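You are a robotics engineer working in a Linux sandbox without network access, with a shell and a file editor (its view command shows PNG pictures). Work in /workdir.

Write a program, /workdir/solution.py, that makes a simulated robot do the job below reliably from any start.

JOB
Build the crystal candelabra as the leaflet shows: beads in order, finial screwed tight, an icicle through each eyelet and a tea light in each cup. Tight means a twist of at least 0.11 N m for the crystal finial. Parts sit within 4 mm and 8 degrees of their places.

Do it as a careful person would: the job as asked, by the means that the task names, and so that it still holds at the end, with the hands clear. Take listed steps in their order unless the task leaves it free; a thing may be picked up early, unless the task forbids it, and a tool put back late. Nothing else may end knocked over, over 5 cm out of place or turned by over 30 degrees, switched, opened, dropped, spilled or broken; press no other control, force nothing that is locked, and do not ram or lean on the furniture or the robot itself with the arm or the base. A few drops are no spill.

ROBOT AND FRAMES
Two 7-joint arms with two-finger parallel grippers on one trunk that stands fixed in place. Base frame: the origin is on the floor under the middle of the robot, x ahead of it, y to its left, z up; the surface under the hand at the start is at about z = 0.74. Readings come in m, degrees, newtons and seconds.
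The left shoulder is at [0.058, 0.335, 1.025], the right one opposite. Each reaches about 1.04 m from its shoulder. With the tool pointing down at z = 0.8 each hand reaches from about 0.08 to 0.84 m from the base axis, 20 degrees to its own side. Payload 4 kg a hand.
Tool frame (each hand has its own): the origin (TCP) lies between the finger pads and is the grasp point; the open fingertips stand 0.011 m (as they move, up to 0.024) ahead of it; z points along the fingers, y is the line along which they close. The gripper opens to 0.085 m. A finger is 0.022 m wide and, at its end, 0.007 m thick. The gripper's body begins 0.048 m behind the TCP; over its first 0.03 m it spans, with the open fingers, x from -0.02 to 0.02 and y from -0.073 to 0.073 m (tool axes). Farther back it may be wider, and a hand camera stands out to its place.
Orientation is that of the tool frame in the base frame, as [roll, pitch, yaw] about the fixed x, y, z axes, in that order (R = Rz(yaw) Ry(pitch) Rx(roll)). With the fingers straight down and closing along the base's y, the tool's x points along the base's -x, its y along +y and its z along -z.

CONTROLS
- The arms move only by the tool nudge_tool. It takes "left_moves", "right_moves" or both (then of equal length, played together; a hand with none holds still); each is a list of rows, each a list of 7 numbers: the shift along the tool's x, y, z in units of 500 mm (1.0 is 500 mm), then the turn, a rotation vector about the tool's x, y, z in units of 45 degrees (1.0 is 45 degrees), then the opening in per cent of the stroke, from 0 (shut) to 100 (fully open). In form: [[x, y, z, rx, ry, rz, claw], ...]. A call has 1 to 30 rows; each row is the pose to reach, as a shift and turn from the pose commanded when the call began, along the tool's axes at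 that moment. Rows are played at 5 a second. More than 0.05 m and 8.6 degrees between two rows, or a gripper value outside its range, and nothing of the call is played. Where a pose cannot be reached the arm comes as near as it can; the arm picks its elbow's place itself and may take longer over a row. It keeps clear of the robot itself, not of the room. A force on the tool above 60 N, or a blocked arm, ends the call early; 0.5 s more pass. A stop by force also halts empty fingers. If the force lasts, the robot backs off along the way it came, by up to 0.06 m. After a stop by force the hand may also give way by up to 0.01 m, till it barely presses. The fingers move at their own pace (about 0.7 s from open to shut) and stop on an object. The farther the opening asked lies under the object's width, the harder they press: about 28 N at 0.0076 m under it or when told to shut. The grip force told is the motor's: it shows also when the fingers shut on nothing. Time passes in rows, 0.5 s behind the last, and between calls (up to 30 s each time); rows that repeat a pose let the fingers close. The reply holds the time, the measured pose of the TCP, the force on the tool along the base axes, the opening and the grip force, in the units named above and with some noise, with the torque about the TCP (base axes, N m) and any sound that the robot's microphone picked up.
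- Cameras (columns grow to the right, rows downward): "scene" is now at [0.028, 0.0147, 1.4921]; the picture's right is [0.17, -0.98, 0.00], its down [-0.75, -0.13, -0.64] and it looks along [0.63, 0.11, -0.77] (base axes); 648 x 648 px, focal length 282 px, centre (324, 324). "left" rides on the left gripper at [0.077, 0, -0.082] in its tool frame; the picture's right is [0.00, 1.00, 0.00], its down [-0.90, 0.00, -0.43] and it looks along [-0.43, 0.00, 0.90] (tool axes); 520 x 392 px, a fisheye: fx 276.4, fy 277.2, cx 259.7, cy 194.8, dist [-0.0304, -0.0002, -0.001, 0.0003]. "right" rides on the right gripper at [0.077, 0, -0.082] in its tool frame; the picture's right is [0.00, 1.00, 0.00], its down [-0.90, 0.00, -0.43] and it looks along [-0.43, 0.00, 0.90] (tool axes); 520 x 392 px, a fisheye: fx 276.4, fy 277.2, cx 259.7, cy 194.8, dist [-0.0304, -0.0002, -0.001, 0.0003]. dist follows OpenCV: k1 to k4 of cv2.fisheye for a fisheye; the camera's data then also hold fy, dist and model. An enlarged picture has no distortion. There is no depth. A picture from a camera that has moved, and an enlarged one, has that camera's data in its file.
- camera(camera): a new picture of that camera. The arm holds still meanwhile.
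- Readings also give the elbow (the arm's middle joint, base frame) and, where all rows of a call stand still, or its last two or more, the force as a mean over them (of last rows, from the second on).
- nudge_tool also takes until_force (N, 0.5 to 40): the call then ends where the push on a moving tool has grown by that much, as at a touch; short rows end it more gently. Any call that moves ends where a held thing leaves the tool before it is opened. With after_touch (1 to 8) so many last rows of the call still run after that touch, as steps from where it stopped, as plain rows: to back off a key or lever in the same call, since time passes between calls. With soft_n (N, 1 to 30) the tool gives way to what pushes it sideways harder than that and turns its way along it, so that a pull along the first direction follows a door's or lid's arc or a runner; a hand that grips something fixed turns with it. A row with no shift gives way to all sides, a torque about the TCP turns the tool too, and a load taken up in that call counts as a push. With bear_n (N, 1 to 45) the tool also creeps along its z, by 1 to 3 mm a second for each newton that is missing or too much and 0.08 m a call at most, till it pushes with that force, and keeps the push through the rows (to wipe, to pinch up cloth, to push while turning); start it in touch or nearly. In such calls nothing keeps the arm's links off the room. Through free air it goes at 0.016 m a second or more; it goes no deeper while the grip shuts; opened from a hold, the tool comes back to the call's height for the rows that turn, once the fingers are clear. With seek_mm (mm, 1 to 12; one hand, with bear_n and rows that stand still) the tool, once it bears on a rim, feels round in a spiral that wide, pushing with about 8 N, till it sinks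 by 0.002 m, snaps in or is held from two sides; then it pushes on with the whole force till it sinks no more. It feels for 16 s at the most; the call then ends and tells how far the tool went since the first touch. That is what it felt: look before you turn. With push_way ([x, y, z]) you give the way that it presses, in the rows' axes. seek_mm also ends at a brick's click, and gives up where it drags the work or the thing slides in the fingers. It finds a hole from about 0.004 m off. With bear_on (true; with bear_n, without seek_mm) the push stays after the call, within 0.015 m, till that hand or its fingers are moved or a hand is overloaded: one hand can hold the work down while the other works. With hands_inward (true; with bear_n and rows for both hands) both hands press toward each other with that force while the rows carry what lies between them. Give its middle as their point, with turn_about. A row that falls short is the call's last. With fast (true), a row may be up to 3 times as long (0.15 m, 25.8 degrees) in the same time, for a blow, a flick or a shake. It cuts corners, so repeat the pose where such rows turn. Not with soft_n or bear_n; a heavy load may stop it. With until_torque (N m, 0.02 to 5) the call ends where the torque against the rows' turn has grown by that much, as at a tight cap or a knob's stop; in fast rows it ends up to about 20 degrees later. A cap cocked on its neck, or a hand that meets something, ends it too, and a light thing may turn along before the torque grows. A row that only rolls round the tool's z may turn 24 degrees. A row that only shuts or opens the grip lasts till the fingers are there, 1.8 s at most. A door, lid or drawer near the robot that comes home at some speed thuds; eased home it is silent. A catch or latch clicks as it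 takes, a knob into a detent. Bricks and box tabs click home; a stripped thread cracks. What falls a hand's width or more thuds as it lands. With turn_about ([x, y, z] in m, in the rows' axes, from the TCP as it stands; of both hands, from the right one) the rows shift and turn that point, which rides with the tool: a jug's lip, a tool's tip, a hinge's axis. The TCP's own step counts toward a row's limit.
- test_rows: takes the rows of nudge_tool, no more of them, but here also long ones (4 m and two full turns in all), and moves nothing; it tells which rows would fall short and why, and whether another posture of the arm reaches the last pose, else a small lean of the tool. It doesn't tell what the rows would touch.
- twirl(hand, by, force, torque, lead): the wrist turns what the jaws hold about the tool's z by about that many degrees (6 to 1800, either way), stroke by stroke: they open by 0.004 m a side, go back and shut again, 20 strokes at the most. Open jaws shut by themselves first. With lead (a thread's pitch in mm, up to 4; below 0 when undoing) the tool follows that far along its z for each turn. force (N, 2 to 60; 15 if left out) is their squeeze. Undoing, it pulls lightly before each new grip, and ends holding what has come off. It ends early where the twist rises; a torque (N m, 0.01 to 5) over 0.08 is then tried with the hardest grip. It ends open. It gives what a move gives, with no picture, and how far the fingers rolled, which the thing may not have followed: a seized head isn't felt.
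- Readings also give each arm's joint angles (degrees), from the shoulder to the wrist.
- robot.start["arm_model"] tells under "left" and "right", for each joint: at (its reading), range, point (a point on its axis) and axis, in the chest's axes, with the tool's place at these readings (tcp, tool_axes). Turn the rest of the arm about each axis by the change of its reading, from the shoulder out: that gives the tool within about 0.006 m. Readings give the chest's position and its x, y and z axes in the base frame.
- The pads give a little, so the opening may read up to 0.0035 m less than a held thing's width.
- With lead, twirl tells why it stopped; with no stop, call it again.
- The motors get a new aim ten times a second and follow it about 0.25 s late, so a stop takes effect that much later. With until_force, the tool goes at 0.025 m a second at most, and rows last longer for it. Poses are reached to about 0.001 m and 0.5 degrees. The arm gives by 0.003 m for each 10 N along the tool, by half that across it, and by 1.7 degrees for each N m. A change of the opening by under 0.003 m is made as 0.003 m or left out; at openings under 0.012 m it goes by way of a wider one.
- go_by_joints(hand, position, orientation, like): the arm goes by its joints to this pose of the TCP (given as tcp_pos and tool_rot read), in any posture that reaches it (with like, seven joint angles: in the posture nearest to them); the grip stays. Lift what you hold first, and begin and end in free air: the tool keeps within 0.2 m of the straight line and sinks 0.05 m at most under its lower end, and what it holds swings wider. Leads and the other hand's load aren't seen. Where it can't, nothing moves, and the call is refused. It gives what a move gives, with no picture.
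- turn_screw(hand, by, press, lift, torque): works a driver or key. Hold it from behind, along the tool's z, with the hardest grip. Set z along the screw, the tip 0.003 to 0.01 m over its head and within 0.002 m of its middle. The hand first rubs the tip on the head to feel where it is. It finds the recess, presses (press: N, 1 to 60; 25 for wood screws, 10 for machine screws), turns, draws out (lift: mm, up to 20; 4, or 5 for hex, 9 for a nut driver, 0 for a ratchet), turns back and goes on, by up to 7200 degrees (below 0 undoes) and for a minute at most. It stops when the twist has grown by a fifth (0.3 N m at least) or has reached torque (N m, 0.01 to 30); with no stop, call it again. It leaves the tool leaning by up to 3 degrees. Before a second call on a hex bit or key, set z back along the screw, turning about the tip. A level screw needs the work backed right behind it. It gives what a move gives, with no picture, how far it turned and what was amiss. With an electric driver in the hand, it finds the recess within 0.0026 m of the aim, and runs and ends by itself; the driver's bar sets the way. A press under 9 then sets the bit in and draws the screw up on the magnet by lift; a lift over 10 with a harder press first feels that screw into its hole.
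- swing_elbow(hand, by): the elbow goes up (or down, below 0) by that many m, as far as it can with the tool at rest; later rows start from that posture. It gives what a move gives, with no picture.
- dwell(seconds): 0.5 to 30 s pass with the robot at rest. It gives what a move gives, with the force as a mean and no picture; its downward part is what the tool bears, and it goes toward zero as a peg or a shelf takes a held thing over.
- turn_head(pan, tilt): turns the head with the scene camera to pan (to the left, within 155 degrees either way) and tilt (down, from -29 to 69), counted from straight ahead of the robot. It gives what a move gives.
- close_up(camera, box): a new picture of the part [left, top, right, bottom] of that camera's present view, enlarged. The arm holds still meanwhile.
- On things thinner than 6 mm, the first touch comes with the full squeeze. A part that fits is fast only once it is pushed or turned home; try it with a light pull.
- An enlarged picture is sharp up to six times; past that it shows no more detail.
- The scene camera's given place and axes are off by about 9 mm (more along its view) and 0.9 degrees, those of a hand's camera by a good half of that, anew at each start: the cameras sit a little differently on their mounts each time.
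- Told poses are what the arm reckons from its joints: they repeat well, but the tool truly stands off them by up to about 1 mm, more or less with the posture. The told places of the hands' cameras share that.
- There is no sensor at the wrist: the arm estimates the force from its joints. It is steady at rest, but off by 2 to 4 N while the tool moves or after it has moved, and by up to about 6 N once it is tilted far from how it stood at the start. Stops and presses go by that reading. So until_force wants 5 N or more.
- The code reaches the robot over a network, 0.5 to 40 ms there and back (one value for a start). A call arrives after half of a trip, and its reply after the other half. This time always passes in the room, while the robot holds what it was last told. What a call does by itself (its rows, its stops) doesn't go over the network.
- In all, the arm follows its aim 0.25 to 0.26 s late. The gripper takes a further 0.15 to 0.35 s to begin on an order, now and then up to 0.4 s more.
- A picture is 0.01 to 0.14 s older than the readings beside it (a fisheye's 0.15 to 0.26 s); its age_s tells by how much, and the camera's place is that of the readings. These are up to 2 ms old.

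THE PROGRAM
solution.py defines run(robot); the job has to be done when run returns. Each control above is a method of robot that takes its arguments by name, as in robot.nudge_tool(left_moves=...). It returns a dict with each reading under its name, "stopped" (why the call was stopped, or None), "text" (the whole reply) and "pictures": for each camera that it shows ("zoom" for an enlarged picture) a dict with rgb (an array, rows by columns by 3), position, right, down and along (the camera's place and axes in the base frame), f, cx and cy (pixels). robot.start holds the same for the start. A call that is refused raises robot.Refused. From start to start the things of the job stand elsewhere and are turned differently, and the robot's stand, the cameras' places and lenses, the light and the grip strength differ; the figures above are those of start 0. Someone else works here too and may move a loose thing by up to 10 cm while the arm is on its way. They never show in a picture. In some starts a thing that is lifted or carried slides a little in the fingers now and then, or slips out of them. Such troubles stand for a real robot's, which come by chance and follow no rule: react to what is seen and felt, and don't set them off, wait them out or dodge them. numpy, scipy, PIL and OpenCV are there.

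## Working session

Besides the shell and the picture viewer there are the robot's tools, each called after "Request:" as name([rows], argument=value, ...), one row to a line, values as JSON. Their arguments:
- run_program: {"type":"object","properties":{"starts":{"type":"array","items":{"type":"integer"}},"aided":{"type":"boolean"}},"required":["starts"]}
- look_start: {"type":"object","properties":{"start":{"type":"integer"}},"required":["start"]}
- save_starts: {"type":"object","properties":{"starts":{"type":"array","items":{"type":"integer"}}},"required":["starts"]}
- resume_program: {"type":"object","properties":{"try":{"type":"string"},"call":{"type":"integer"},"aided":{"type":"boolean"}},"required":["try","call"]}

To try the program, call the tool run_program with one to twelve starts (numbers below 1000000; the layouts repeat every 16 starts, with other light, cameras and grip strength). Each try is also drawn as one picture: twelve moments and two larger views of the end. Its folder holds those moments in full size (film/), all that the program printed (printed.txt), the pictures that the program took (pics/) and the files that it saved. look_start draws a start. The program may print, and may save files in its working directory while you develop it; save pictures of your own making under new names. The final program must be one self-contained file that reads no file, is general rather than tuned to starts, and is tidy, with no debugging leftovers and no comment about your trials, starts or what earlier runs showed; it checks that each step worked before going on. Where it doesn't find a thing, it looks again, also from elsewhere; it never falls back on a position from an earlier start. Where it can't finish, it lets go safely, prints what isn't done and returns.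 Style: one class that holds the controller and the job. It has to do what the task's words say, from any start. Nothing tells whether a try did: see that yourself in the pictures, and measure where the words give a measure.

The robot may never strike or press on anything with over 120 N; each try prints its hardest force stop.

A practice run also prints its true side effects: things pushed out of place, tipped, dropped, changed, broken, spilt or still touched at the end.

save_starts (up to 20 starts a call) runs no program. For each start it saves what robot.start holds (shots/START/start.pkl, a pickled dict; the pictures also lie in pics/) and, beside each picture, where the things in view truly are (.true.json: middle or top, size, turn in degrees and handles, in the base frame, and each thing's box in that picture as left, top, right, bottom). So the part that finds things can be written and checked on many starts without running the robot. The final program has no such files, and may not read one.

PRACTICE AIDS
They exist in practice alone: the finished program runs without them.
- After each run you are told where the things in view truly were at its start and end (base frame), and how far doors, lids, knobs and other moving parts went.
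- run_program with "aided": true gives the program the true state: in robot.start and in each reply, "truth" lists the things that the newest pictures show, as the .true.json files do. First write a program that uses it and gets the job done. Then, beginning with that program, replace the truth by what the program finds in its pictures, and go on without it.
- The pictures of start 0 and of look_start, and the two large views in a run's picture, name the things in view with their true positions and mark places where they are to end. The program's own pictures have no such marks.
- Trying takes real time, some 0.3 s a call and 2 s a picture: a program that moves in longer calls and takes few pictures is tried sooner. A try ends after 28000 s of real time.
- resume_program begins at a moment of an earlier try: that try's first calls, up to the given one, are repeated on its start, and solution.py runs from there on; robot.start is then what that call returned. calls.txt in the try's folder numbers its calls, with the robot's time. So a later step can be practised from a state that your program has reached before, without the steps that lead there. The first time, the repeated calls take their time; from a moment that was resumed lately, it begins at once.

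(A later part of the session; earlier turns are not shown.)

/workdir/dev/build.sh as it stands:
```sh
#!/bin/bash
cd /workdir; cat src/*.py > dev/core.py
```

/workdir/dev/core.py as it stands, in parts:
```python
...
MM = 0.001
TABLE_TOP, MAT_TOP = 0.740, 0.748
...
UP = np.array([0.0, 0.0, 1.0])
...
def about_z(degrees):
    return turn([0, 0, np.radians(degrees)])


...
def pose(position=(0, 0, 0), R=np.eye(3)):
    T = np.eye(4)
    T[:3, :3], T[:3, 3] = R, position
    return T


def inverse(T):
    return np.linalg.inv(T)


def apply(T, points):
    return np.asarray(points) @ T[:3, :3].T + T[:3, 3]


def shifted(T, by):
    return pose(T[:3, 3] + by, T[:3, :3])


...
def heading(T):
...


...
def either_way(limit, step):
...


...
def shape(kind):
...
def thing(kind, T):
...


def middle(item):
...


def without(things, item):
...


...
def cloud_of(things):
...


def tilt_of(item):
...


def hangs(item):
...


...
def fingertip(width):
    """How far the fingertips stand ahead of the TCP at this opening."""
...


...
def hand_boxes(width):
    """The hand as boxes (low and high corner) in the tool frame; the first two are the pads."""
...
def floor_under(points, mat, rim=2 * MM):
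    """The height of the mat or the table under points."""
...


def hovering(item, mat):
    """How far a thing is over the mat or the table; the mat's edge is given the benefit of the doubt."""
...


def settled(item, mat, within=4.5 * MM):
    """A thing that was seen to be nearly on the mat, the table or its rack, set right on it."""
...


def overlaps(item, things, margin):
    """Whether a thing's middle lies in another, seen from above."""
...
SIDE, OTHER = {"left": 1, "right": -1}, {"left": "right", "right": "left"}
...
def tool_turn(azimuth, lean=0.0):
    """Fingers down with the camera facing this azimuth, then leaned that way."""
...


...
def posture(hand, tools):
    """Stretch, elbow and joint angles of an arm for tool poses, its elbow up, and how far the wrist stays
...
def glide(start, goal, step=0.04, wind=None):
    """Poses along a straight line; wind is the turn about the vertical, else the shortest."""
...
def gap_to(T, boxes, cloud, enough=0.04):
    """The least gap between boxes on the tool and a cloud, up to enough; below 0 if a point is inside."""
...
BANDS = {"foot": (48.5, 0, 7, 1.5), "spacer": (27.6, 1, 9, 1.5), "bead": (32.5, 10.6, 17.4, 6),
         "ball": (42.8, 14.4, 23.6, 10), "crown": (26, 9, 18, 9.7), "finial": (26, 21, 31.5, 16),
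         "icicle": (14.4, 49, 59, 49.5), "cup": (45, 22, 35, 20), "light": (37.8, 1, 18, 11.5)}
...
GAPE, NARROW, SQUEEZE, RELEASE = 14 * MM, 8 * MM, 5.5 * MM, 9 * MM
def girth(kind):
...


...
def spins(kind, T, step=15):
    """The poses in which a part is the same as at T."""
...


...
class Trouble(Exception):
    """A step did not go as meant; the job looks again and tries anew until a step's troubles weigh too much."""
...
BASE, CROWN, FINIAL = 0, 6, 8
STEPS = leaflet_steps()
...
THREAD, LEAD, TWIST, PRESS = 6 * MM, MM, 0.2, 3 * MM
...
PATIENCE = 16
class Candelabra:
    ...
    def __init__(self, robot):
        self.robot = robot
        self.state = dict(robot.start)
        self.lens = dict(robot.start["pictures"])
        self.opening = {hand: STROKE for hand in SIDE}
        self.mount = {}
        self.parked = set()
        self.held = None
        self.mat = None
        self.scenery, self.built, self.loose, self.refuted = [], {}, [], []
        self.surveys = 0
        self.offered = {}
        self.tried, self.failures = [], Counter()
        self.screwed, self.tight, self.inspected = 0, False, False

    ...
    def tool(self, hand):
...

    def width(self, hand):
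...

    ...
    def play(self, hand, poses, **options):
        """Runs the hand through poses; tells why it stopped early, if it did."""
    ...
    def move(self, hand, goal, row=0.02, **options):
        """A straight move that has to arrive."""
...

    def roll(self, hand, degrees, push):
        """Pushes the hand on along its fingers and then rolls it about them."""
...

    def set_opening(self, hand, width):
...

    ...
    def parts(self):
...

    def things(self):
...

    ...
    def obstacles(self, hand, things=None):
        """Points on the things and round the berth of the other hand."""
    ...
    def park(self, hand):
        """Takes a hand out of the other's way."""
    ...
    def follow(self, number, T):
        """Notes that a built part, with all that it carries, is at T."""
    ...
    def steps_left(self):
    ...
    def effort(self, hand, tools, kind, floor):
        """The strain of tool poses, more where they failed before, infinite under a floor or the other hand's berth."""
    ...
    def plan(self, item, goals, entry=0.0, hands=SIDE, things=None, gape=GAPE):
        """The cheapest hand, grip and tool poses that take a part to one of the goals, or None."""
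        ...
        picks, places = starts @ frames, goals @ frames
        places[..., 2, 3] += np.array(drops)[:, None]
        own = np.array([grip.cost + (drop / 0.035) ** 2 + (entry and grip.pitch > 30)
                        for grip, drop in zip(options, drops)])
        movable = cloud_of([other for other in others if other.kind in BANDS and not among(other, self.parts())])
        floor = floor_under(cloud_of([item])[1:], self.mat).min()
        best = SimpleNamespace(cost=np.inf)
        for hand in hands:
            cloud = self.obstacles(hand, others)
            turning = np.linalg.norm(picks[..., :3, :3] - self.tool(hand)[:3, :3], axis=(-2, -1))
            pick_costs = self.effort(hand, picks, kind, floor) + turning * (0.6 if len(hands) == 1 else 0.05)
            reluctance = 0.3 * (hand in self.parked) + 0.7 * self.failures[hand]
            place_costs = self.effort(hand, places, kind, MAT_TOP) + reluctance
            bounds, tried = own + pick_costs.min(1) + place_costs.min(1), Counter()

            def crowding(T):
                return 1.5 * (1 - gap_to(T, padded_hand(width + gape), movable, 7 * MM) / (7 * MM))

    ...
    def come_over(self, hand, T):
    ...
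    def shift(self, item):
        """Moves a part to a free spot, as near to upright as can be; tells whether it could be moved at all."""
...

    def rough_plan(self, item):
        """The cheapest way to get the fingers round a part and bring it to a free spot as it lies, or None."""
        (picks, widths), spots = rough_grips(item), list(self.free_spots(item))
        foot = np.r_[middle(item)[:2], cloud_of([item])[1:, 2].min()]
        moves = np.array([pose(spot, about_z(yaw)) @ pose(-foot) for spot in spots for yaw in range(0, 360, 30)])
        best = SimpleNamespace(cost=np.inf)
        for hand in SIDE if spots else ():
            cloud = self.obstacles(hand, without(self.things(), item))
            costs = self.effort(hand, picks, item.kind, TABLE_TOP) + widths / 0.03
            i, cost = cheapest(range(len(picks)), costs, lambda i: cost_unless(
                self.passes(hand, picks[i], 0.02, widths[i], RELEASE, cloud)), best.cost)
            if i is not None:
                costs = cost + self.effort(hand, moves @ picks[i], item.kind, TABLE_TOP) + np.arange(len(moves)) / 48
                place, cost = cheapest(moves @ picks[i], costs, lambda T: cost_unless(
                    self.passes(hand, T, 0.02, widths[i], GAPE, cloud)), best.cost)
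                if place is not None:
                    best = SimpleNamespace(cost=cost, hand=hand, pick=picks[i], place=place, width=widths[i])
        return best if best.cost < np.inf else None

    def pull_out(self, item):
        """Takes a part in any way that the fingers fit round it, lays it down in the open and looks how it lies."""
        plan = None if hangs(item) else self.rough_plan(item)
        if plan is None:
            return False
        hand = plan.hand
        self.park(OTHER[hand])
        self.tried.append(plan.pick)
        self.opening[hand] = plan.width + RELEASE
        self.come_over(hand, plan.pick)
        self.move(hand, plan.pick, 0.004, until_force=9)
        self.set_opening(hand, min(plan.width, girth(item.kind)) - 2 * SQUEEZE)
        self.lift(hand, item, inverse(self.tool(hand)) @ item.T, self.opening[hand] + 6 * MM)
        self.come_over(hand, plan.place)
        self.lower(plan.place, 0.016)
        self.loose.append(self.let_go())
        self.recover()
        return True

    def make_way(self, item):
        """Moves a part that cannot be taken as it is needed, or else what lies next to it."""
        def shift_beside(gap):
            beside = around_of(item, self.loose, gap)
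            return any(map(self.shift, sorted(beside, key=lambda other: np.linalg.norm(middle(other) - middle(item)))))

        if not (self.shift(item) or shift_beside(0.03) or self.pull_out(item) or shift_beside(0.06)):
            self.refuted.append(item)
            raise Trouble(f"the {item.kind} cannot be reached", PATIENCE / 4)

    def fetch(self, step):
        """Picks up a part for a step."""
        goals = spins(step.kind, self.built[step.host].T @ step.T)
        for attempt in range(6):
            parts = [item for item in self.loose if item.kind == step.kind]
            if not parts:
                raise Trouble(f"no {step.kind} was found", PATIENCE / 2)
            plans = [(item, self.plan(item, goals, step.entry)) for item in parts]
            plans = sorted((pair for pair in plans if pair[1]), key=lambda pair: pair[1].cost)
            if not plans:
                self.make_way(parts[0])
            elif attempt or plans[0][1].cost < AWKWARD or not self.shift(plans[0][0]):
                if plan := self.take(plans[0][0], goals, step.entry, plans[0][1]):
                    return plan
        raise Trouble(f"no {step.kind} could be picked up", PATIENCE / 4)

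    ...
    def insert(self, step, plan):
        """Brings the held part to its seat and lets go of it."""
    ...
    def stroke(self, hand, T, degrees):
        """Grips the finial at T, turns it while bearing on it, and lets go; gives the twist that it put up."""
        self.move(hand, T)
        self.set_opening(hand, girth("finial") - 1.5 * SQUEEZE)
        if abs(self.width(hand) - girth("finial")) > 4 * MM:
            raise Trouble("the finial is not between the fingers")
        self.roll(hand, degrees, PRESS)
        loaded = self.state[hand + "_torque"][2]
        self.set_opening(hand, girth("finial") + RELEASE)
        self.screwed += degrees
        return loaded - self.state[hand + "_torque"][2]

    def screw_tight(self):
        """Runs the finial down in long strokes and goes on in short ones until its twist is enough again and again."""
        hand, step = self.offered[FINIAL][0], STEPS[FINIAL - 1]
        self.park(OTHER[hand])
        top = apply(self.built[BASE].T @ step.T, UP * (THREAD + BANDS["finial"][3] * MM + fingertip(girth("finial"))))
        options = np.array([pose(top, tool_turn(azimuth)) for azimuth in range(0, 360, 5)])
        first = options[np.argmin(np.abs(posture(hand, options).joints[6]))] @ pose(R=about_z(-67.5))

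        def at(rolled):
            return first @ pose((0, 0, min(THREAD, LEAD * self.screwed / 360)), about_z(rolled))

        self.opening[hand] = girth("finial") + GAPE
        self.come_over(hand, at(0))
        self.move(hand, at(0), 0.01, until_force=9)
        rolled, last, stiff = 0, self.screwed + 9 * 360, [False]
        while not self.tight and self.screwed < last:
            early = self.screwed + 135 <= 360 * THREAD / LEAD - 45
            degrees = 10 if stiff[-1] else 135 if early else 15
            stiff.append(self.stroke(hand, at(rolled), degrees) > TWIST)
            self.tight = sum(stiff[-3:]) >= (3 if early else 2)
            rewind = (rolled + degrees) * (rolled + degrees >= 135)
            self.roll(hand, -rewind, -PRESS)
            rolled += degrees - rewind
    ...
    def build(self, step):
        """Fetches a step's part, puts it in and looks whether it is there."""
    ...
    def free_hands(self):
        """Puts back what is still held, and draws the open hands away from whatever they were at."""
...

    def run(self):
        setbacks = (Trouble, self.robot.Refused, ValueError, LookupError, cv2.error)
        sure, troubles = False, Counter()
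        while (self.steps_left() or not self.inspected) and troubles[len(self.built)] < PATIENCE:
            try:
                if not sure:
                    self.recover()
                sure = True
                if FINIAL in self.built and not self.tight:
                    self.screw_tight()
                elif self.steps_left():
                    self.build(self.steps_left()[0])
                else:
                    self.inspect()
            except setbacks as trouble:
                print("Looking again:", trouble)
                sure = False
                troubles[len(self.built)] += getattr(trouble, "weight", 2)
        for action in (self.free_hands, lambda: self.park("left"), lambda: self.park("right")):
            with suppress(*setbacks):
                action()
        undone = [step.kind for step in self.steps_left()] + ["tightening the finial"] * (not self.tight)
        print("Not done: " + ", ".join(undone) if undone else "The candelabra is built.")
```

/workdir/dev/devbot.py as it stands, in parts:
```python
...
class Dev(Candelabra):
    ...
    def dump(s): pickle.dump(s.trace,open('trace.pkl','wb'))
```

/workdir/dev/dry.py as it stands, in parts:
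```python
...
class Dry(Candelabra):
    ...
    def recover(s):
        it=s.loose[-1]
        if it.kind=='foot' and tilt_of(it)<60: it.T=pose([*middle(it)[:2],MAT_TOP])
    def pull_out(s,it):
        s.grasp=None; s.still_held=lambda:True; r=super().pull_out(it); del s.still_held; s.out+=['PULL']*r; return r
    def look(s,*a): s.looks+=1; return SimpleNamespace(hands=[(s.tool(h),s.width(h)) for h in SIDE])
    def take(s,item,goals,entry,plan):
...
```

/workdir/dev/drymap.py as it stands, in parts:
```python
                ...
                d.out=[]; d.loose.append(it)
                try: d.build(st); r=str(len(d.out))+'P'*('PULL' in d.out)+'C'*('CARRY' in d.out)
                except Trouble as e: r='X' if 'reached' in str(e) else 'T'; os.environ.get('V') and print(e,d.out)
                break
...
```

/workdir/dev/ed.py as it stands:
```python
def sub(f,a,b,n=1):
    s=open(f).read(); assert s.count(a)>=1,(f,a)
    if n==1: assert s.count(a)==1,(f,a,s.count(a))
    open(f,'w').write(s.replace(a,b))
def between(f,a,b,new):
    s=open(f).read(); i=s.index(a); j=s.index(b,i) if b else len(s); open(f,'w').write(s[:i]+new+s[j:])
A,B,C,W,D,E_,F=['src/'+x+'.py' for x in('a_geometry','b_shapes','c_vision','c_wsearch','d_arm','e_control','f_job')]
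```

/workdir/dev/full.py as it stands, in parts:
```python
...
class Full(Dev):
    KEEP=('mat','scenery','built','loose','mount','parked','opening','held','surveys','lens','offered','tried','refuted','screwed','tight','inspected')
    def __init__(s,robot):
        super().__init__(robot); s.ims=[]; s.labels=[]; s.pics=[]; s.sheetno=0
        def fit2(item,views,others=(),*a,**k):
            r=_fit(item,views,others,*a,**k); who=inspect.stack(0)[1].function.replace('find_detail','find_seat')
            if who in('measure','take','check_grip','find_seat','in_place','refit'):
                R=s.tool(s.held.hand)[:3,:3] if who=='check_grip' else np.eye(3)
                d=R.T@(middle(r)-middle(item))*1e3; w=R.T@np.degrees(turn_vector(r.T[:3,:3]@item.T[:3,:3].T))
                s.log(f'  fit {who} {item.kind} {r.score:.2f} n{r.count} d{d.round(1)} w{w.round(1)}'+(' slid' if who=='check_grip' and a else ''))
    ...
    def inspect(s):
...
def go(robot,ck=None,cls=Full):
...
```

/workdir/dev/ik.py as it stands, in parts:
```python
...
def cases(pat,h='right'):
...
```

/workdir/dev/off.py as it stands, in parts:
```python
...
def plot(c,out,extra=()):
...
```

```bash
cd /workdir; python - <<'E'
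import sys; sys.path.insert(0,'dev')
from ed import *
sub(F,'''    def make_way(self, item):
        """Moves a part that cannot be taken as it is needed, or else what lies next to it."""
''','''    def finial_grips(self, height):
        """Tool poses from all round that grip the finial at a height over its seat."""
        top = apply(self.built[BASE].T @ STEPS[FINIAL - 1].T, UP * (height + BANDS["finial"][3] * MM))
        return np.array([pose(top + UP * fingertip(girth("finial")), tool_turn(yaw)) for yaw in range(0, 360, 5)])

    def reach_finial(self, hand, T):
        self.park(OTHER[hand])
        self.opening[hand] = girth("finial") + GAPE
        self.come_over(hand, T)
        self.move(hand, T, 0.01, until_force=9)

    def grip_finial(self, hand):
        self.set_opening(hand, girth("finial") - 1.5 * SQUEEZE)
        if abs(self.width(hand) - girth("finial")) > 4 * MM:
            raise Trouble("the finial is not between the fingers")

    def carry_plan(self, goal, others):
        """How a hand takes the whole candelabra by its finial to a goal, lifting it as little as will do, or None."""
        picks, near = self.finial_grips(0.0), cKDTree(cloud_of(others))
        ends = np.stack([picks, goal @ inverse(self.built[BASE].T) @ picks], axis=1)
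        for rise, hand in product((0.01, 0.055), sorted(SIDE, key=lambda hand: -SIDE[hand] * goal[1, 3])):
            pick, place = ends[np.argmin(np.abs(posture(hand, ends).joints[6]).max(1))]
            lifted, load = shifted(pick, UP * rise), apply(inverse(pick), cloud_of(self.parts())[1:])
            across = glide(lifted, shifted(place, UP * rise), 3 * MM)
            path = [pick, *glide(pick, lifted, 2 * MM), *across, *glide(across[-1], place, 2 * MM)]
            if (self.effort(hand, np.array(path), "finial", MAT_TOP).max() < np.inf
                    and all(near.query(apply(T, load), distance_upper_bound=0.01)[0].min() > 8 * MM for T in path[5:])):
                return SimpleNamespace(hand=hand, path=path)
        return None

    def carry(self, plan):
        """Stands the candelabra at another place and looks at everything anew."""
        hand, moved = plan.hand, inverse(plan.path[0]) @ self.built[BASE].T
        self.reach_finial(hand, plan.path[0])
        self.grip_finial(hand)
        self.play(hand, plan.path + plan.path[-1:] * 2, until_force=25)
        self.follow(BASE, self.tool(hand) @ moved)
        self.recover()

    def uncover(self, item):
        """Stands the candelabra, once it is tight, where it lets the fingers get at a part; tells whether it did."""
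        base, others = self.built[BASE], without(self.scenery + self.loose, item)
        start, rides = base.T, overlaps(item, [base], 0)
        for far, yaw, way in product((0.08, 0.05, 0.12), (0, 90, -90) if rides else (0,), range(0, 360, 45)):
            goal = start @ pose(far * about_z(way)[:, 0], about_z(yaw))
            away = rides or (goal - start)[:3, 3] @ (middle(item) - start[:3, 3]) < 0
            on_mat = floor_under(apply(goal, shape("base").cloud), self.mat, 0.02).min() == MAT_TOP
            if plan := self.tight and away and on_mat and self.carry_plan(goal, others):
                self.follow(BASE, goal)
                lies, item.T = item.T, goal @ inverse(start) @ item.T if rides else item.T
                helps = self.rough_plan(item) is not None
                self.follow(BASE, start)
                item.T = lies
                if helps:
                    self.carry(plan)
                    return True
        return False

    def make_way(self, item):
        """Moves a part that cannot be taken as it is needed, or else what is in the way."""
''')
sub(F,'''        if not (self.shift(item) or shift_beside(0.03) or self.pull_out(item) or shift_beside(0.06)):
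''','''        if not (self.shift(item) or shift_beside(0.03) or self.pull_out(item) or shift_beside(0.06)
                or self.uncover(item)):
''')
sub(F,'''        self.set_opening(hand, girth("finial") - 1.5 * SQUEEZE)
        if abs(self.width(hand) - girth("finial")) > 4 * MM:
            raise Trouble("the finial is not between the fingers")
        self.roll(''','''        self.grip_finial(hand)
        self.roll(''')
between(F,'''        hand, step = self.offered[FINIAL][0], STEPS[FINIAL - 1]
''','''        first = options''','''        hand, step, options = self.offered[FINIAL][0], STEPS[FINIAL - 1], self.finial_grips(THREAD)
''')
sub(F,'''        self.opening[hand] = girth("finial") + GAPE
        self.come_over(hand, at(0))
        self.move(hand, at(0), 0.01, until_force=9)
''','''        self.reach_finial(hand, at(0))
''')
sub('dev/dry.py',"    def look(s,*a)","""    def uncover(s,it):
        s.rider=it if overlaps(it,[s.built[0]],0) else None; return super().uncover(it)
    def carry(s,plan):
        s.grasp=None; s.grip_finial=lambda h:None; b=s.built[0].T; super().carry(plan); s.free_hands(); s.out.append('CARRY'); d=inverse(b)@s.built[0].T
        if os.environ.get('V'): print('carry',plan.hand,(s.mat[:3,:3].T@(s.built[0].T-b)[:3,3]).round(3),round(heading(d)),len(plan.path))
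        if getattr(s,'rider',None): s.rider.T=s.built[0].T@inverse(b)@s.rider.T
        s.rider=None
    def look(s,*a)""")
E
bash dev/build.sh; (V=1 timeout 550 python dev/drymap.py 11 light@20 > /tmp/m1.txt 2>&1 &  V=1 timeout 550 python dev/drymap.py 11 icicle@86 > /tmp/m2.txt 2>&1; wait); cut -c1-250 /tmp/m1.txt /tmp/m2.txt
```

```text
 0.14 1    #    #    1    1    1    1    1    1    
carry left [-0.08  0.    0.  ] 0 40
 0.10 1    #    #    2C   2P   2P   1    1    1    
carry right [-0.   -0.08  0.  ] 0 40
 0.06 1    #    #    2C'  #'   2'   1    1    1    
 0.02 1    #    #    #'   #'   #'   2P   1    1    
carry left [-0.08  0.    0.  ] 0 40
-0.02 1    #    #    3PC' #'   2P'  2P   1    1    
-0.06 1    1    1    2P   2P   2P   #    #    #    
-0.10 1    1    1    1    1    1    #    #    #    
carry right [-0.   -0.08  0.  ] 0 40
 0.14 1    #    4PC  2P   3P   2    2    3P   3P   
carry right [-0.   -0.08  0.  ] 0 40
the icicle has slid too far in the fingers ['CARRY', '>icicle@86:l90(4,4) 2.4', 'icicle@86:l-36(50,36)d9 5.2']
carry right [-0.   -0.08  0.  ] 0 40
the icicle has slid too far in the fingers ['CARRY', '>icicle@86:l75(11,11) 2.5', 'icicle@86:l-45(41,45)d11 6.3']
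the icicle cannot be reached ['PULL']
 0.10 2P   #    #    T    T    1    2P   3P   X    
carry left [ 0.08 -0.   -0.  ] 0 40
the icicle has slid too far in the fingers ['CARRY', 'PULL', 'icicle@86:l-36(50,36)d9 6.2']
 0.06 2    #    #    T'   2'   1'   1    1    3P   
the icicle cannot be reached ['>light:l-24(24,24) 4.5', '>cup:r-12(12,12) 2.3']
carry right [-0.   -0.08  0.  ] 0 40
the icicle has slid too far in the fingers ['>light:l-24(24,24) 4.5', '>cup:r-12(12,12) 2.3', 'CARRY', 'PULL', 'icicle@86:l-45(41,45)d11 7.2']
carry right [-0.   -0.08  0.  ] 90 84
the icicle cannot be reached []
 0.02 2P   #    X    T'   #'   3PC' X    1    3P   
carry right [-0.   -0.05  0.  ] 90 74
carry right [ 0.056 -0.057  0.   ] -90 40
the icicle has slid too far in the fingers ['>cup:r-12(12,12) 2.3', 'CARRY', 'PULL', '>icicle@86:l75(11,11) 2.6', 'icicle@86:l45(41,45)d9 7.1']
the icicle cannot be reached ['PULL']
-0.02 2    #    #    2'   6PC' T'   1    3P   X    
```

```bash
cd /workdir; python - <<'E'
import sys; sys.path.insert(0,'dev')
from ed import *
sub('dev/drymap.py',"                try: d.build(st);","                if os.environ.get('ONLY') and f'{round((x-b[0])/S)},{round((y-b[1])/S)}' not in os.environ['ONLY'].split(): r='.'; break\n                try: d.build(st);")
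sub('dev/drymap.py',"os.environ.get('V') and print(e,d.out)","os.environ.get('V') and print(f'{round((x-b[0])/S)},{round((y-b[1])/S)}',e,d.out); vars(d).pop('grip_finial',0); vars(d).pop('still_held',0); pickle.dump({k:v for k,v in vars(d).items() if k!='robot'},open(f'/tmp/case_{round((x-b[0])/S)},{round((y-b[1])/S)}.pkl','wb'))")
E
(ONLY="2,1 2,-4" V=1 timeout 550 python dev/drymap.py 11 icicle@86 > /tmp/m1.txt 2>&1 &  ONLY="0,2 0,-2" V=1 timeout 550 python dev/drymap.py 11 icicle@86 > /tmp/m2.txt 2>&1; wait); grep -h "icicle\|carry" /tmp/m1.txt /tmp/m2.txt | cut -c1-200; ls /tmp/case*; cat > /tmp/why3.py <<'E'
import sys; sys.path.insert(0,'/workdir/dev')
from dry import *
from off import plot
ims=[]
for k in sys.argv[1:]:
    c=Dry(11); vars(c).update(pickle.load(open(f'/tmp/case_{k}.pkl','rb')))
    ims.append(plot(c,'icicle')[130:560,240:940])
    if c.held:
        h=c.held.hand; T=c.tool(h); print(k,T.round(3),c.held.grip.round(3),c.built[CROWN].T.round(3),c.built[0].T.round(3),[(i.kind,round(gap_to(T,hand_boxes(girth('icicle')),cloud_of([i]).astype('f4'))*1e3)) for i in c.things()])
    for it in c.loose:
        if it.kind=='icicle': print(k,middle(it),tilt_of(it),hovering(it,c.mat))
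ims+=[0*ims[0]]*(len(ims)%2)
cv2.imwrite('/tmp/cases.png',np.vstack([np.hstack(ims[i:i+2]) for i in range(0,len(ims),2)]))
E
python /tmp/why3.py 2,1 2,-4 0,2 0,-2
```

```text
carry right [-0.   -0.08  0.  ] 0 40
2,1 the icicle has slid too far in the fingers ['CARRY', '>icicle@86:l90(4,4) 2.4', 'icicle@86:l-36(50,36)d9 5.2']
2,-4 the icicle cannot be reached ['PULL']
0,2 the icicle cannot be reached ['>light:l-24(24,24) 4.5', '>cup:r-12(12,12) 2.3']
0,-2 the icicle cannot be reached []
/tmp/case_0,-2.pkl
/tmp/case_0,2.pkl
/tmp/case_2,-4.pkl
/tmp/case_2,1.pkl
2,1 [[-0.769 -0.311  0.559  0.507]
 [-0.252  0.95   0.183  0.085]
 [-0.588  0.    -0.809  0.96 ]
 [ 0.     0.     0.     1.   ]] [[-0.809 -0.    -0.588  0.026]
 [-0.     1.    -0.     0.   ]
 [ 0.588 -0.    -0.809  0.064]
 [ 0.     0.     0.     1.   ]] [[ 0.998  0.055  0.     0.461]
 [-0.055  0.998 -0.    -0.041]
 [-0.     0.     1.     0.873]
 [ 0.     0.     0.     1.   ]] [[ 0.998  0.055  0.     0.461]
 [-0.055  0.998 -0.    -0.041]
 [-0.     0.     1.     0.748]
 [ 0.     0.     0.     1.   ]] [('leaflet', 40), ('icicle rack', 40), ('cup rack', 40), ('base', 40), ('foot', 40), ('bead', 40), ('spacer', 40), ('ball', 40), ('spacer', 40), ('crown', 40), ('bead', 40), ('finial', 40), ('light', 40), ('light', 40), ('light', 40), ('light', 40), ('cup', 40), ('cup', 40), ('cup', 40), ('cup', 40)]
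2,-4 [ 0.5756 -0.0561  0.7529] 86.0 -0.0010005212923074325
0,2 [0.4693 0.1188 0.754 ] 86.0 4.982605267433993e-05
0,-2 [ 0.4613 -0.041   0.754 ] 86.0 4.982605267433993e-05
```

View /tmp/cases.png

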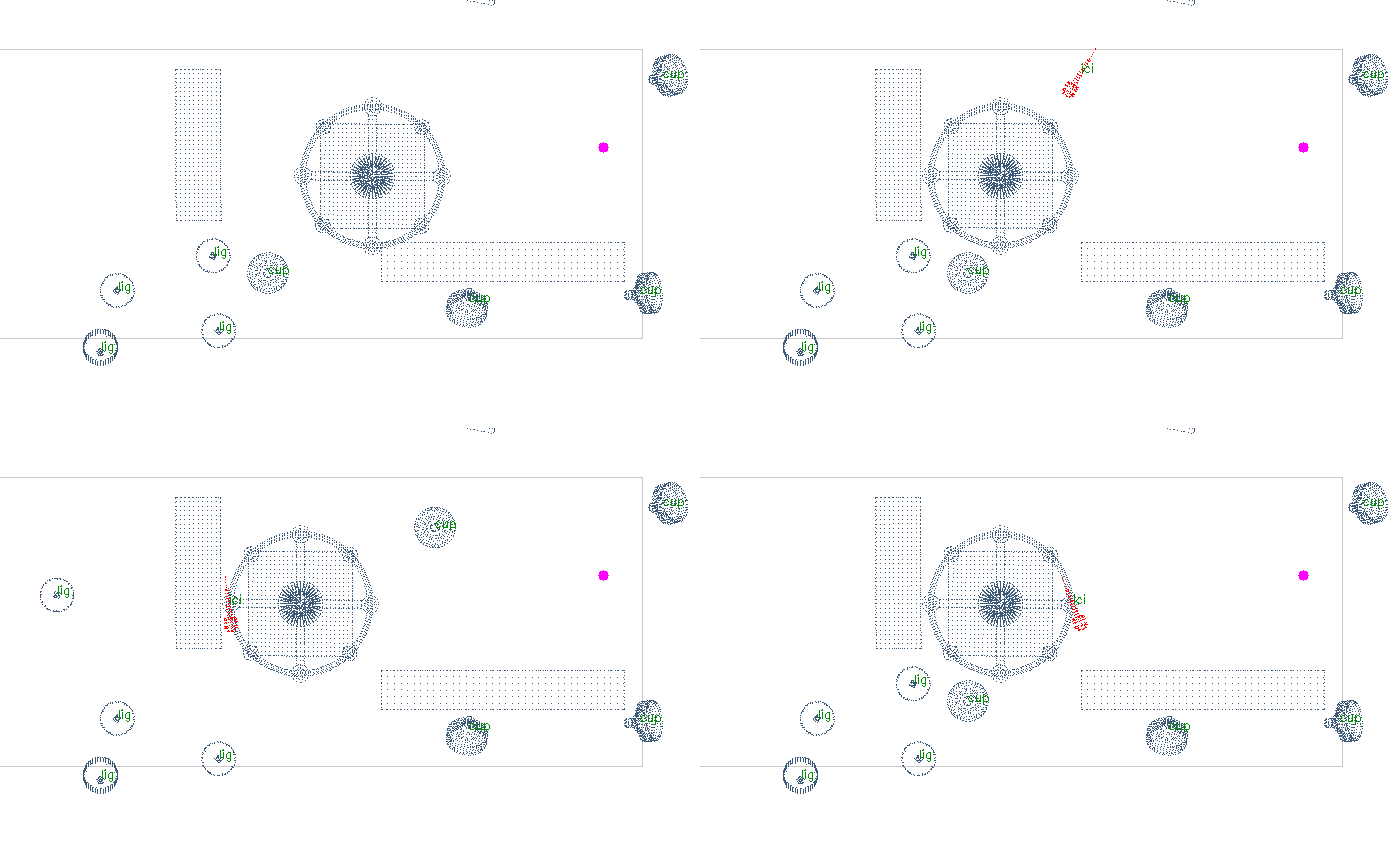

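```bash
cd /workdir; python - <<'E'
import sys; sys.path.insert(0,'dev')
from ed import *
between(F,'''    def uncover(self, item):''','''    def make_way(''','''    def uncover(self, item):
        """Stands the tight candelabra aside if only that lets the fingers get at a part; tells whether it did."""
        if not self.tight or hangs(item) or self.rough_plan(item, self.scenery + self.parts()):
            return False
        base, others = self.built[BASE], without(self.scenery + self.loose, item)
        (x, y, _), rides = apply(inverse(base.T), middle(item)), overlaps(item, [base], 0)
        ways = 180 + 90 * round(np.degrees(np.arctan2(y, x)) / 90) + np.array(either_way(90 + 90 * rides, 45))
        for far, yaw, way in product((0.08, 0.05, 0.12), either_way(90 * rides, 90), ways):
            goal = base.T @ pose(far * about_z(way)[:, 0], about_z(yaw))
            on_mat = floor_under(apply(goal, shape("base").cloud), self.mat, 0.02).min() == MAT_TOP
            rider, *parts = (thing(part.kind, goal @ inverse(base.T) @ part.T) for part in [item, *self.parts()])
            plan = on_mat and self.carry_plan(goal, others)
            if plan and self.rough_plan(rider if rides else item, self.scenery + parts):
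                self.home = base.T if self.home is None else self.home
                self.carry(plan)
                return True
        return False

    def bring_home(self):
        """Puts the candelabra back where it stood."""
        plan = self.carry_plan(self.home, self.scenery)
        if plan is None:
            raise Trouble("the candelabra cannot be put back", PATIENCE / 2)
        self.carry(plan)
        if np.linalg.norm((self.built[BASE].T - self.home)[:3, 3]) < 0.02:
            self.home, self.tight = None, False

''')
sub(F,'''        if not (self.shift(item) or shift_beside(0.03) or self.pull_out(item) or shift_beside(0.06)
                or self.uncover(item)):
''','''        if not (self.shift(item) or self.uncover(item) or shift_beside(0.03) or self.pull_out(item)
                or shift_beside(0.06)):
''')
sub(F,'def rough_plan(self, item):','def rough_plan(self, item, others):')
sub(F,'''            cloud = self.obstacles(hand, without(self.things(), item))
''','''            cloud = self.obstacles(hand, others)
''')
sub(F,'else self.rough_plan(item)','else self.rough_plan(item, without(self.things(), item))')
sub(F,'''        goals = spins(step.kind, self.built[step.host].T @ step.T)
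        for attempt in range(6):
''','''        for attempt in range(6):
            goals = spins(step.kind, self.built[step.host].T @ step.T)
''')
sub(F,'''                else:
                    self.inspect()
''','''                elif self.home is not None:
                    self.bring_home()
                else:
                    self.inspect()
''')
sub(E_,"        self.mat = None\n","        self.mat, self.home = None, None\n")
sub('dev/dry.py',"        it=s.loose[-1]\n","        if not s.loose: return\n        it=s.loose[-1]; it.T=settled(it,s.mat).T\n")
sub('dev/full.py',"KEEP=('mat',","KEEP=('home','mat',")
E
bash dev/build.sh; (V=1 timeout 570 python dev/drymap.py 11 cup@67 > /tmp/m1.txt 2>&1 &  V=1 timeout 570 python dev/drymap.py 11 icicle@86 > /tmp/m2.txt 2>&1; wait); cut -c1-250 /tmp/m1.txt /tmp/m2.txt
```

```text
 0.14 1    #    #    1    1    2    1    1    1    
 0.10 1    #    #    2P   1    2P   1    2    2    
carry right [ 0.056 -0.057  0.   ] -90 40
 0.06 1    #    #    2P'  3PC' 2P'  1    2    1    
carry right [-0.   -0.08  0.  ] 0 40
0,-1 the cup cannot be reached []
 0.02 1    #    #    2C'  #'   X'   3P   1    2    
carry left [ 0.08 -0.   -0.  ] 0 40
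-1,0 no clear way for the right hand ['CARRY']
carry right [ 0.056 -0.057  0.   ] -90 40
-0.02 2    #    #    3P'  T'   4PC' 2P   1    1    
-0.06 2    #    #    3P   1    1    #    #    #    
-0.10 1    1    2    2    2    1    #    #    #    
carry right [-0.   -0.08  0.  ] 0 40
 0.14 1    #    4PC  2P   3P   2    2    3P   3P   
carry right [-0.   -0.08  0.  ] 0 40
carry right [-0.   -0.08  0.  ] 0 40
 0.10 2P   #    #    3C   3C   1    2P   3P   3P   
carry right [-0.   -0.08  0.  ] 0 40
 0.06 2    #    #    3C'  2'   1'   1    1    3P   
0,2 the icicle cannot be reached ['>light:l-24(24,24) 4.5', '>cup:r-12(12,12) 2.3']
carry right [-0.   -0.08  0.  ] 0 40
carry right [ 0.056 -0.057  0.   ] -90 40
carry left [ 0.08 -0.   -0.  ] 0 40
 0.02 2P   #    X    3PC' #'   4PC' 3C   1    3P   
carry right [-0.   -0.08  0.  ] 90 84
carry right [ 0.056 -0.057  0.   ] -90 40
-1,-1 the icicle cannot be reached ['CARRY']
-0.02 2    #    #    2'   3PC' X'   1    3P   3P   
carry left [ 0.08 -0.   -0.  ] 0 40
carry left [ 0.08 -0.   -0.  ] 0 40
-0.06 2    #    #    4C   4C   4P   3P   #    #    
```

```bash
cd /workdir; python - <<'E'
import sys; sys.path.insert(0,'dev')
from ed import *
between(F,'''    def bring_home(self):''','''    def make_way(''','''    def bring_home(self):
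        """Puts the candelabra back where it stood; its finial has to be tried again after that."""
        if plan := self.carry_plan(self.home, self.scenery):
            self.carry(plan)
        if np.linalg.norm((self.built[BASE].T - self.home)[:3, 3]) > 0.02:
            raise Trouble("the candelabra is not back in its place", PATIENCE / 4)
        self.home, self.tight = None, False

''')
sub(F,'''    def run(self):
''','''    def undone(self):
        return ([step.kind for step in self.steps_left()] + ["tightening the finial"] * (not self.tight)
                + ["putting the candelabra back"] * (self.home is not None))

    def run(self):
''')
sub(F,"while (self.steps_left() or not self.inspected)","while (self.undone() or not self.inspected)")
between(F,'''        undone = [step.kind''',None,'''        print("Not done: " + ", ".join(self.undone()) if self.undone() else "The candelabra is built.")
''')
E
bash dev/build.sh; cat > solution.py <<'E'
import sys
sys.path.insert(0,'/workdir/dev')
from full import *
class One(Full):
    def __init__(s,robot):
        st=pickle.load(open('/workdir/shots/107/start.pkl','rb')); robot.start['pictures']=st['pictures']
        super().__init__(robot); s.state.setdefault('arm_model',st['arm_model']); s.lens=dict(st['pictures'])
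        w=pickle.load(open('/workdir/dev/world11.pkl','rb')); s.mat,s.scenery=w['mat'],w['scenery']; s.built={0:w['built'][0]}
        for x in STEPS:
            if x.number!=19: s.built[x.number]=thing(x.kind,s.built[x.host].T@x.T)
        s.tight=True; s.screwed=2200; s.offered[FINIAL]=('right',None); s.parked={'left','right'}
    def carry(s,plan):
        s.log('CARRY',plan.hand,plan.path[0][:3,3],plan.path[-1][:3,3],len(plan.path)); super().carry(plan)
def run(robot): go(robot,None,One)
E
tail -2 runs/033_start107/calls.txt; python -c "
import sys,pickle; sys.path.insert(0,'dev')
w=pickle.load(open('/workdir/dev/world11.pkl','rb')); print(w['built'][0].T.round(3))"
```

```text
1633 1917.6 s nudge_tool
1634 1920.2 s nudge_tool
[[ 0.998  0.055  0.     0.465]
 [-0.055  0.998 -0.     0.039]
 [-0.     0.     1.     0.748]
 [ 0.     0.     0.     1.   ]]
```

Request:
save_starts(starts=[107])

```text
shots/107: start.pkl, pics/000_scene.true.json, pics/000_right.true.json, pics/000_left.true.json
```

Request:
resume_program(try="033_start107", call=1634)

```text
start 107: the program ran to its end; ended at 2633 s after 817 calls; force stops 0; side effects: none; picture: runs/035_start107/film.png
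truly, at the start (base frame, m): candelabra base middle [0.465, 0.04, 0.84], turned -93.0 degrees; silver stem foot middle [0.564, 0.001, 0.761], turned 89.0 degrees; teal crystal bead middle [0.424, -0.129, 0.762], turned 170.0 degrees; rhinestone spacer middle [0.617, 0.058, 0.749], turned -17.0 degrees; clear crystal ball middle [0.552, -0.212, 0.767], turned -156.0 degrees; rhinestone spacer middle [0.468, -0.266, 0.753], turned -80.0 degrees; candelabra crown middle [0.512, 0.293, 0.757], turned -93.0 degrees; teal crystal bead middle [0.295, 0.009, 0.762], turned -18.0 degrees; crystal peg cup middle [0.316, -0.331, 0.759], turned 14.0 degrees; gold tea light middle [0.298, 0.139, 0.767], turned 1.0 degrees; teal icicle middle [0.443, 0.154, 0.787], turned -93.0 degrees; crystal peg cup middle [0.359, 0.081, 0.765], turned 167.0 degrees; gold tea light middle [0.348, 0.248, 0.767], turned -11.0 degrees; teal icicle middle [0.485, 0.152, 0.787], turned -93.0 degrees; crystal peg cup middle [0.316, -0.14, 0.762], turned -83.0 degrees; gold tea light middle [0.283, 0.271, 0.764], turned -169.0 degrees
truly, at the end (base frame, m): candelabra base middle [0.467, 0.038, 0.84], turned -93.0 degrees; silver stem foot middle [0.467, 0.038, 0.774], turned 98.0 degrees; teal crystal bead middle [0.467, 0.038, 0.905], turned -168.0 degrees; clear crystal ball middle [0.466, 0.038, 0.844], turned -54.0 degrees; candelabra crown middle [0.467, 0.038, 0.882], turned 176.0 degrees; teal crystal bead middle [0.467, 0.039, 0.801], turned 2.0 degrees; crystal peg cup middle [0.463, -0.04, 0.893], turned -106.0 degrees; gold tea light middle [0.334, 0.146, 0.767], turned -125.0 degrees; teal icicle middle [0.519, -0.021, 0.865], turned -105.0 degrees; crystal peg cup middle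 [0.545, 0.033, 0.893], turned -166.0 degrees; gold tea light middle [0.546, 0.033, 0.92], turned 66.0 degrees; teal icicle middle [0.409, -0.014, 0.865], turned -118.0 degrees; crystal peg cup middle [0.472, 0.116, 0.893], turned -157.0 degrees; gold tea light middle [0.473, 0.116, 0.92], turned -108.0 degrees; teal icicle middle [0.416, 0.096, 0.865], turned -131.0 degrees; crystal peg cup middle [0.389, 0.043, 0.893], turned -34.0 degrees
built 20 calls 817
```

```bash
cd /workdir; grep -v "fit refit" runs/035_start107/log.txt | cut -c1-200 | head -120; ls runs/035_start107
```

```text
[112 1974s] world light[0.47, 0.108]@21 base[0.465, 0.038] missing {}
[112 1974s] STEP 20 light real 140 cpu 22
[112 1974s] CARRY right [0.4651 0.0382 0.959 ] [ 0.459  -0.0816  0.959 ] 54
[214 2081s] world light[0.477, 0.099]@130 base[0.458, -0.082] missing {}
[226 2133s]  lower left 0.1 off [0.4 0.1] [1.3, -0.6, 3.0]
[328 2191s] world light[0.388, 0.059]@129 base[0.459, -0.083] missing {}
[328 2191s] take light [0.388 0.059 0.761] tilt 129 aside left -135 4.2
[332 2206s]   fit measure light 0.74 n332 d[-0.2  0.2  0. ] w[4.3 2.7 2.3]
[332 2206s]   measured 0.75 tilt 134 d[-0.3  0.2  0.1]
[335 2212s]   fit take light 0.75 n155 d[0.2 0.1 0. ] w[-0.  -0.  -0.4]
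[338 2218s]  took pitch -135 lift 0 lean 1,45 drop 0 w 0.0367 F 11.3
[341 2224s]   fit check_grip light 0.84 n120 d[-0.5  0.1 -0.1] w[ 0.1 -3.   0.1]
[341 2224s]   fit check_grip light 0.84 n120 d[-0.6  0.1 -0.2] w[ 0.2 -3.6  0.2] slid
[343 2228s]  lower left 0.1 off [ 0.1 -0.2] [-1.8, 1.8, 5.4]
[445 2288s] world light[0.364, 0.239]@92 base[0.458, -0.083] missing {}
[445 2288s] take light [0.364 0.239 0.767] tilt 92 aside left 45 6.8
[451 2312s]   fit measure light 0.75 n461 d[ 0.1 -1.2 -0.5] w[-0.5 -0.1  0.4]
[451 2312s]   measured 0.75 tilt 91 d[ 0.2 -1.1 -0.5]
[455 2319s]   fit take light 0.80 n192 d[-0.1  0.3  0.1] w[ 0.  -0.  -0.5]
[458 2324s]  took pitch 45 lift -3.5 lean 46,45 drop 0 w 0.0367 F 11.2
[461 2330s]   fit check_grip light 0.71 n144 d[-0.  -0.2  0.2] w[0.  0.1 0. ]
[461 2330s]   fit check_grip light 0.71 n144 d[-0.1 -0.2  0.2] w[0.1 0.4 0.1] slid
[463 2334s]  lower left -0.9 off [0.4 0.1] [0.3, 2.1, 2.7]
[465 2337s] take light [0.331 0.151 0.767] tilt 0 seat right -12 2.6
[471 2350s]   fit measure light 0.67 n489 d[-2.  -0.1 -1.6] w[-0.3 -0.2  2.8]
[471 2350s]   measured -1.00 tilt 0 d[-2.  -0.1 -1.6]
[474 2356s]   fit take light 0.76 n234 d[-0.1 -0.2  0. ] w[0.  0.  0.2]
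[477 2361s]  took pitch -12 lift 0 lean 12,12 drop 0 w 0.0367 F 11.1
[481 2365s]   fit find_seat cup 0.53 n730 d[-1.5 -0.3 -0.2] w[0. 0. 0.]
[481 2365s]   fit find_seat cup 0.53 n730 d[-5.  -0.3 -0.2] w[0. 0. 0.]
[481 2365s]   fit find_seat cup 0.36 n729 d[-1.8 -3.2  1.3] w[-0.  0. -0.]
[481 2365s]   fit find_seat cup 0.39 n725 d[0.4 0.2 0.6] w[-0. -0. -0.]
[481 2365s]   fit find_seat cup 0.53 n730 d[-1.5  3.2 -0.2] w[0. 0. 0.]
[481 2365s]   fit find_seat cup 0.53 n730 d[-5.  -3.8 -0.1] w[0. 0. 0.]
[481 2365s]   fit find_seat cup 0.38 n720 d[-0.4 -1.5  1.6] w[-0. -0. -0.]
[481 2365s]   fit find_seat cup 0.37 n726 d[-0.8  3.6 -0.7] w[ 0.  0. -0.]
[481 2365s]   fit find_seat cup 0.53 n730 d[-5.1  3.2 -0.2] w[0. 0. 0.]
[483 2368s]   fit check_grip light 0.20 n188 d[-0.9 -0.2 -0.7] w[-0.   1.4  0. ]
[483 2368s]   fit check_grip light 0.23 n188 d[-0.8 -0.2 -2. ] w[ 0.1  2.8 -0. ] slid
[483 2368s] PRINT Looking again: the light is not seen in the fingers
[485 2376s] STOP nudge_tool stopped in row 13 (right hand): the force on the tool changed by as much as was asked; the commanded pose now lies on the row's line, as far along as the tool got
[587 2445s]   fit in_place light 0.74 n427 d[-0.3  0.2 -0.5] w[-0.5 -0.6 -0. ]
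[587 2445s] world base[0.458, -0.083] missing {}
[587 2445s] CARRY right [ 0.4584 -0.083   0.9584] [0.4651 0.0382 0.959 ] 54
[695 2529s] world base[0.467, 0.037] missing {}
[695 2529s] STEP screw
[704 2557s]  stroke 2215 twist 0.41 [0.467, 0.0379, 0.9583] [0.5, 0.6, 5.4] 0.0272 [38.5, 43.6]
[709 2565s]  stroke 2225 twist 0.31 [0.4669, 0.038, 0.9589] [-1.8, 0.1, 6.5] 0.0281 [39.8, 34.3]
[719 2577s]   fit in_place finial 0.72 n290 d[-0.7  0.7  0.2] w[0.3 0.  0.4]
[719 2577s] STEP inspect
[816 2625s]   fit in_place icicle 0.55 n240 d[1.3 0.1 1.1] w[0.2 0.2 0.5]
[816 2625s]   fit in_place icicle 0.68 n180 d[-0.1  0.3  1.6] w[ 0.8 -0.2 -0.5]
[816 2625s]   fit in_place icicle 0.55 n205 d[-0.4 -1.9  0.9] w[-2.3  0.  -0.2]
[816 2625s]   fit in_place icicle 0.57 n225 d[ 1.1  0.  -1.6] w[ 1.3 -0.3  0. ]
[816 2625s]   fit in_place cup 0.54 n1173 d[0.8 0.1 0.2] w[0.5 0.7 1.2]
[816 2625s]   fit in_place cup 0.61 n1175 d[0.3 1.  0.7] w[-0.  -0.2 -0.6]
[816 2625s]   fit in_place cup 0.62 n1075 d[1.6 0.7 0.5] w[ 1.  -2.1 -2. ]
[816 2625s]   fit in_place cup 0.54 n1151 d[ 1.5 -0.8  0.3] w[-1.1 -3.7 -0.7]
[816 2625s]   fit in_place light 0.62 n883 d[1.7 0.4 0.7] w[-1.8  1.9 -1.3]
[816 2625s]   fit in_place light 0.69 n972 d[1.2 0.9 1.2] w[-0.1 -0.8 -0.4]
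[816 2625s]   fit in_place light 0.61 n848 d[0.8 0.6 0.9] w[-0.4  0.6 -0.2]
[816 2625s]   fit in_place light 0.27 n857 d[-1.5  2.1 -1.4] w[-9.4 -3.4  0.1]
[816 2625s] PRINT Looking again: 20
[817 2633s] PRINT The candelabra is built.
calls.txt
ck112.pkl
ck695.pkl
ck719.pkl
film
film.png
log.txt
pics
printed.txt
s00.pkl
s00_light.jpg
s01.pkl
s01_screw.jpg
s02.pkl
s02_inspect.jpg
scan1.pkl
scan2.pkl
scan3.pkl
scan4.pkl
scan5.pkl
scan6.pkl
scan99.pkl
solution.py
trace.pkl
```

View /workdir/runs/035_start107/film.png

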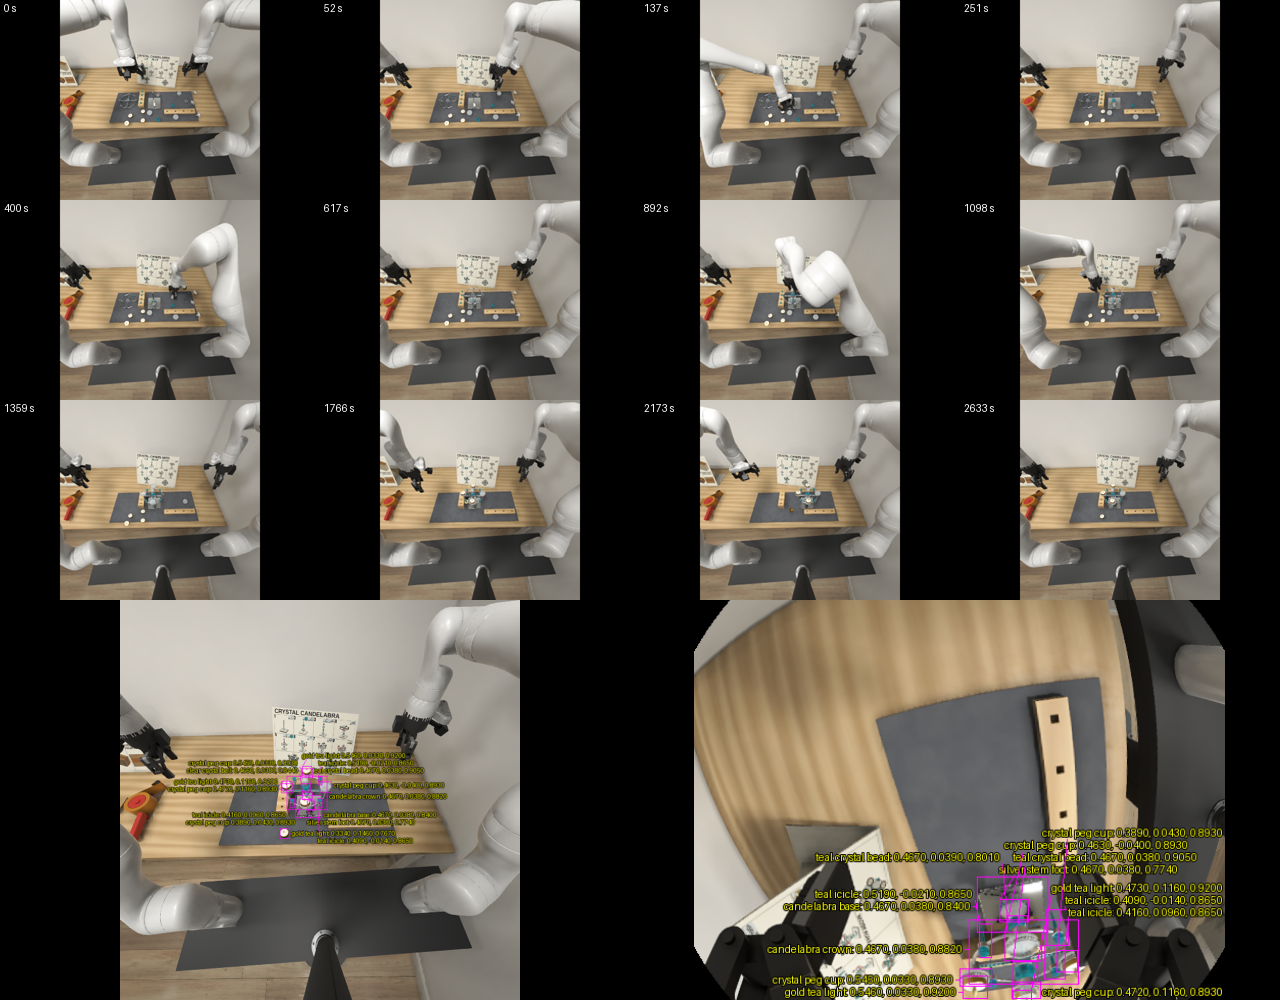

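```bash
cd /workdir; python - <<'E'
import pickle,sys
sys.path.insert(0,'dev')
T=pickle.load(open('runs/035_start107/trace.pkl','rb'))
for n,name,k,r in T:
    if 112<n<126 or 587<n<600:
        h='right'; print(n,name,len(k.get('right_moves',[])),r['time_s'],r[h+'_tcp_pos'],r[h+'_force'],r[h+'_torque'],r[h+'_grip_width'],r[h+'_gripper_force'],r.get('heard'),r['stopped'])
E
```

```text
113 nudge_tool 21 2008.8 [0.4645, 0.0392, 1.039] [0.8, -0.3, -0.1] [0.12, 0.03, -0.13] 0.0396 0.0 None None
114 nudge_tool 5 2012.2 [0.4655, 0.038, 0.9794] [1.1, -1.1, 1.9] [0.31, 0.14, 0.29] 0.0396 0.1 None None
115 nudge_tool 5 2013.9 [0.4652, 0.0379, 0.959] [-1.0, 2.1, 1.0] [-0.07, -0.15, 0.12] 0.0396 0.0 None None
116 nudge_tool 3 2015.5 [0.4645, 0.0391, 0.9595] [-1.7, 3.0, 1.7] [0.26, -0.13, 0.15] 0.0275 19.0 None None
117 nudge_tool 28 2021.7 [0.4621, -0.0242, 0.9681] [0.6, 1.4, -9.6] [-0.06, 0.23, -0.02] 0.0272 18.6 None None
118 nudge_tool 28 2027.8 [0.4587, -0.0819, 0.9599] [1.7, 0.4, -8.4] [0.08, 0.02, 0.04] 0.0272 19.2 None None
119 nudge_tool 3 2029.2 [0.4589, -0.0818, 0.9592] [0.5, 0.0, 1.6] [0.17, -0.03, -0.04] 0.036 0.0 None None
120 nudge_tool 7 2031.1 [0.459, -0.0819, 1.0391] [0.9, -0.8, 0.0] [0.26, 0.33, -0.15] 0.036 0.1 None None
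121 nudge_tool 14 2034.5 [0.4117, -0.298, 1.0732] [0.6, 1.8, -0.7] [-0.02, 0.1, 0.0] 0.0851 0.1 None NoneTraceback (most recent call last):
  File "<stdin>", line 6, in <module>
KeyError: 'time_s'
```

View /workdir/runs/035_start107/s00_light.jpg

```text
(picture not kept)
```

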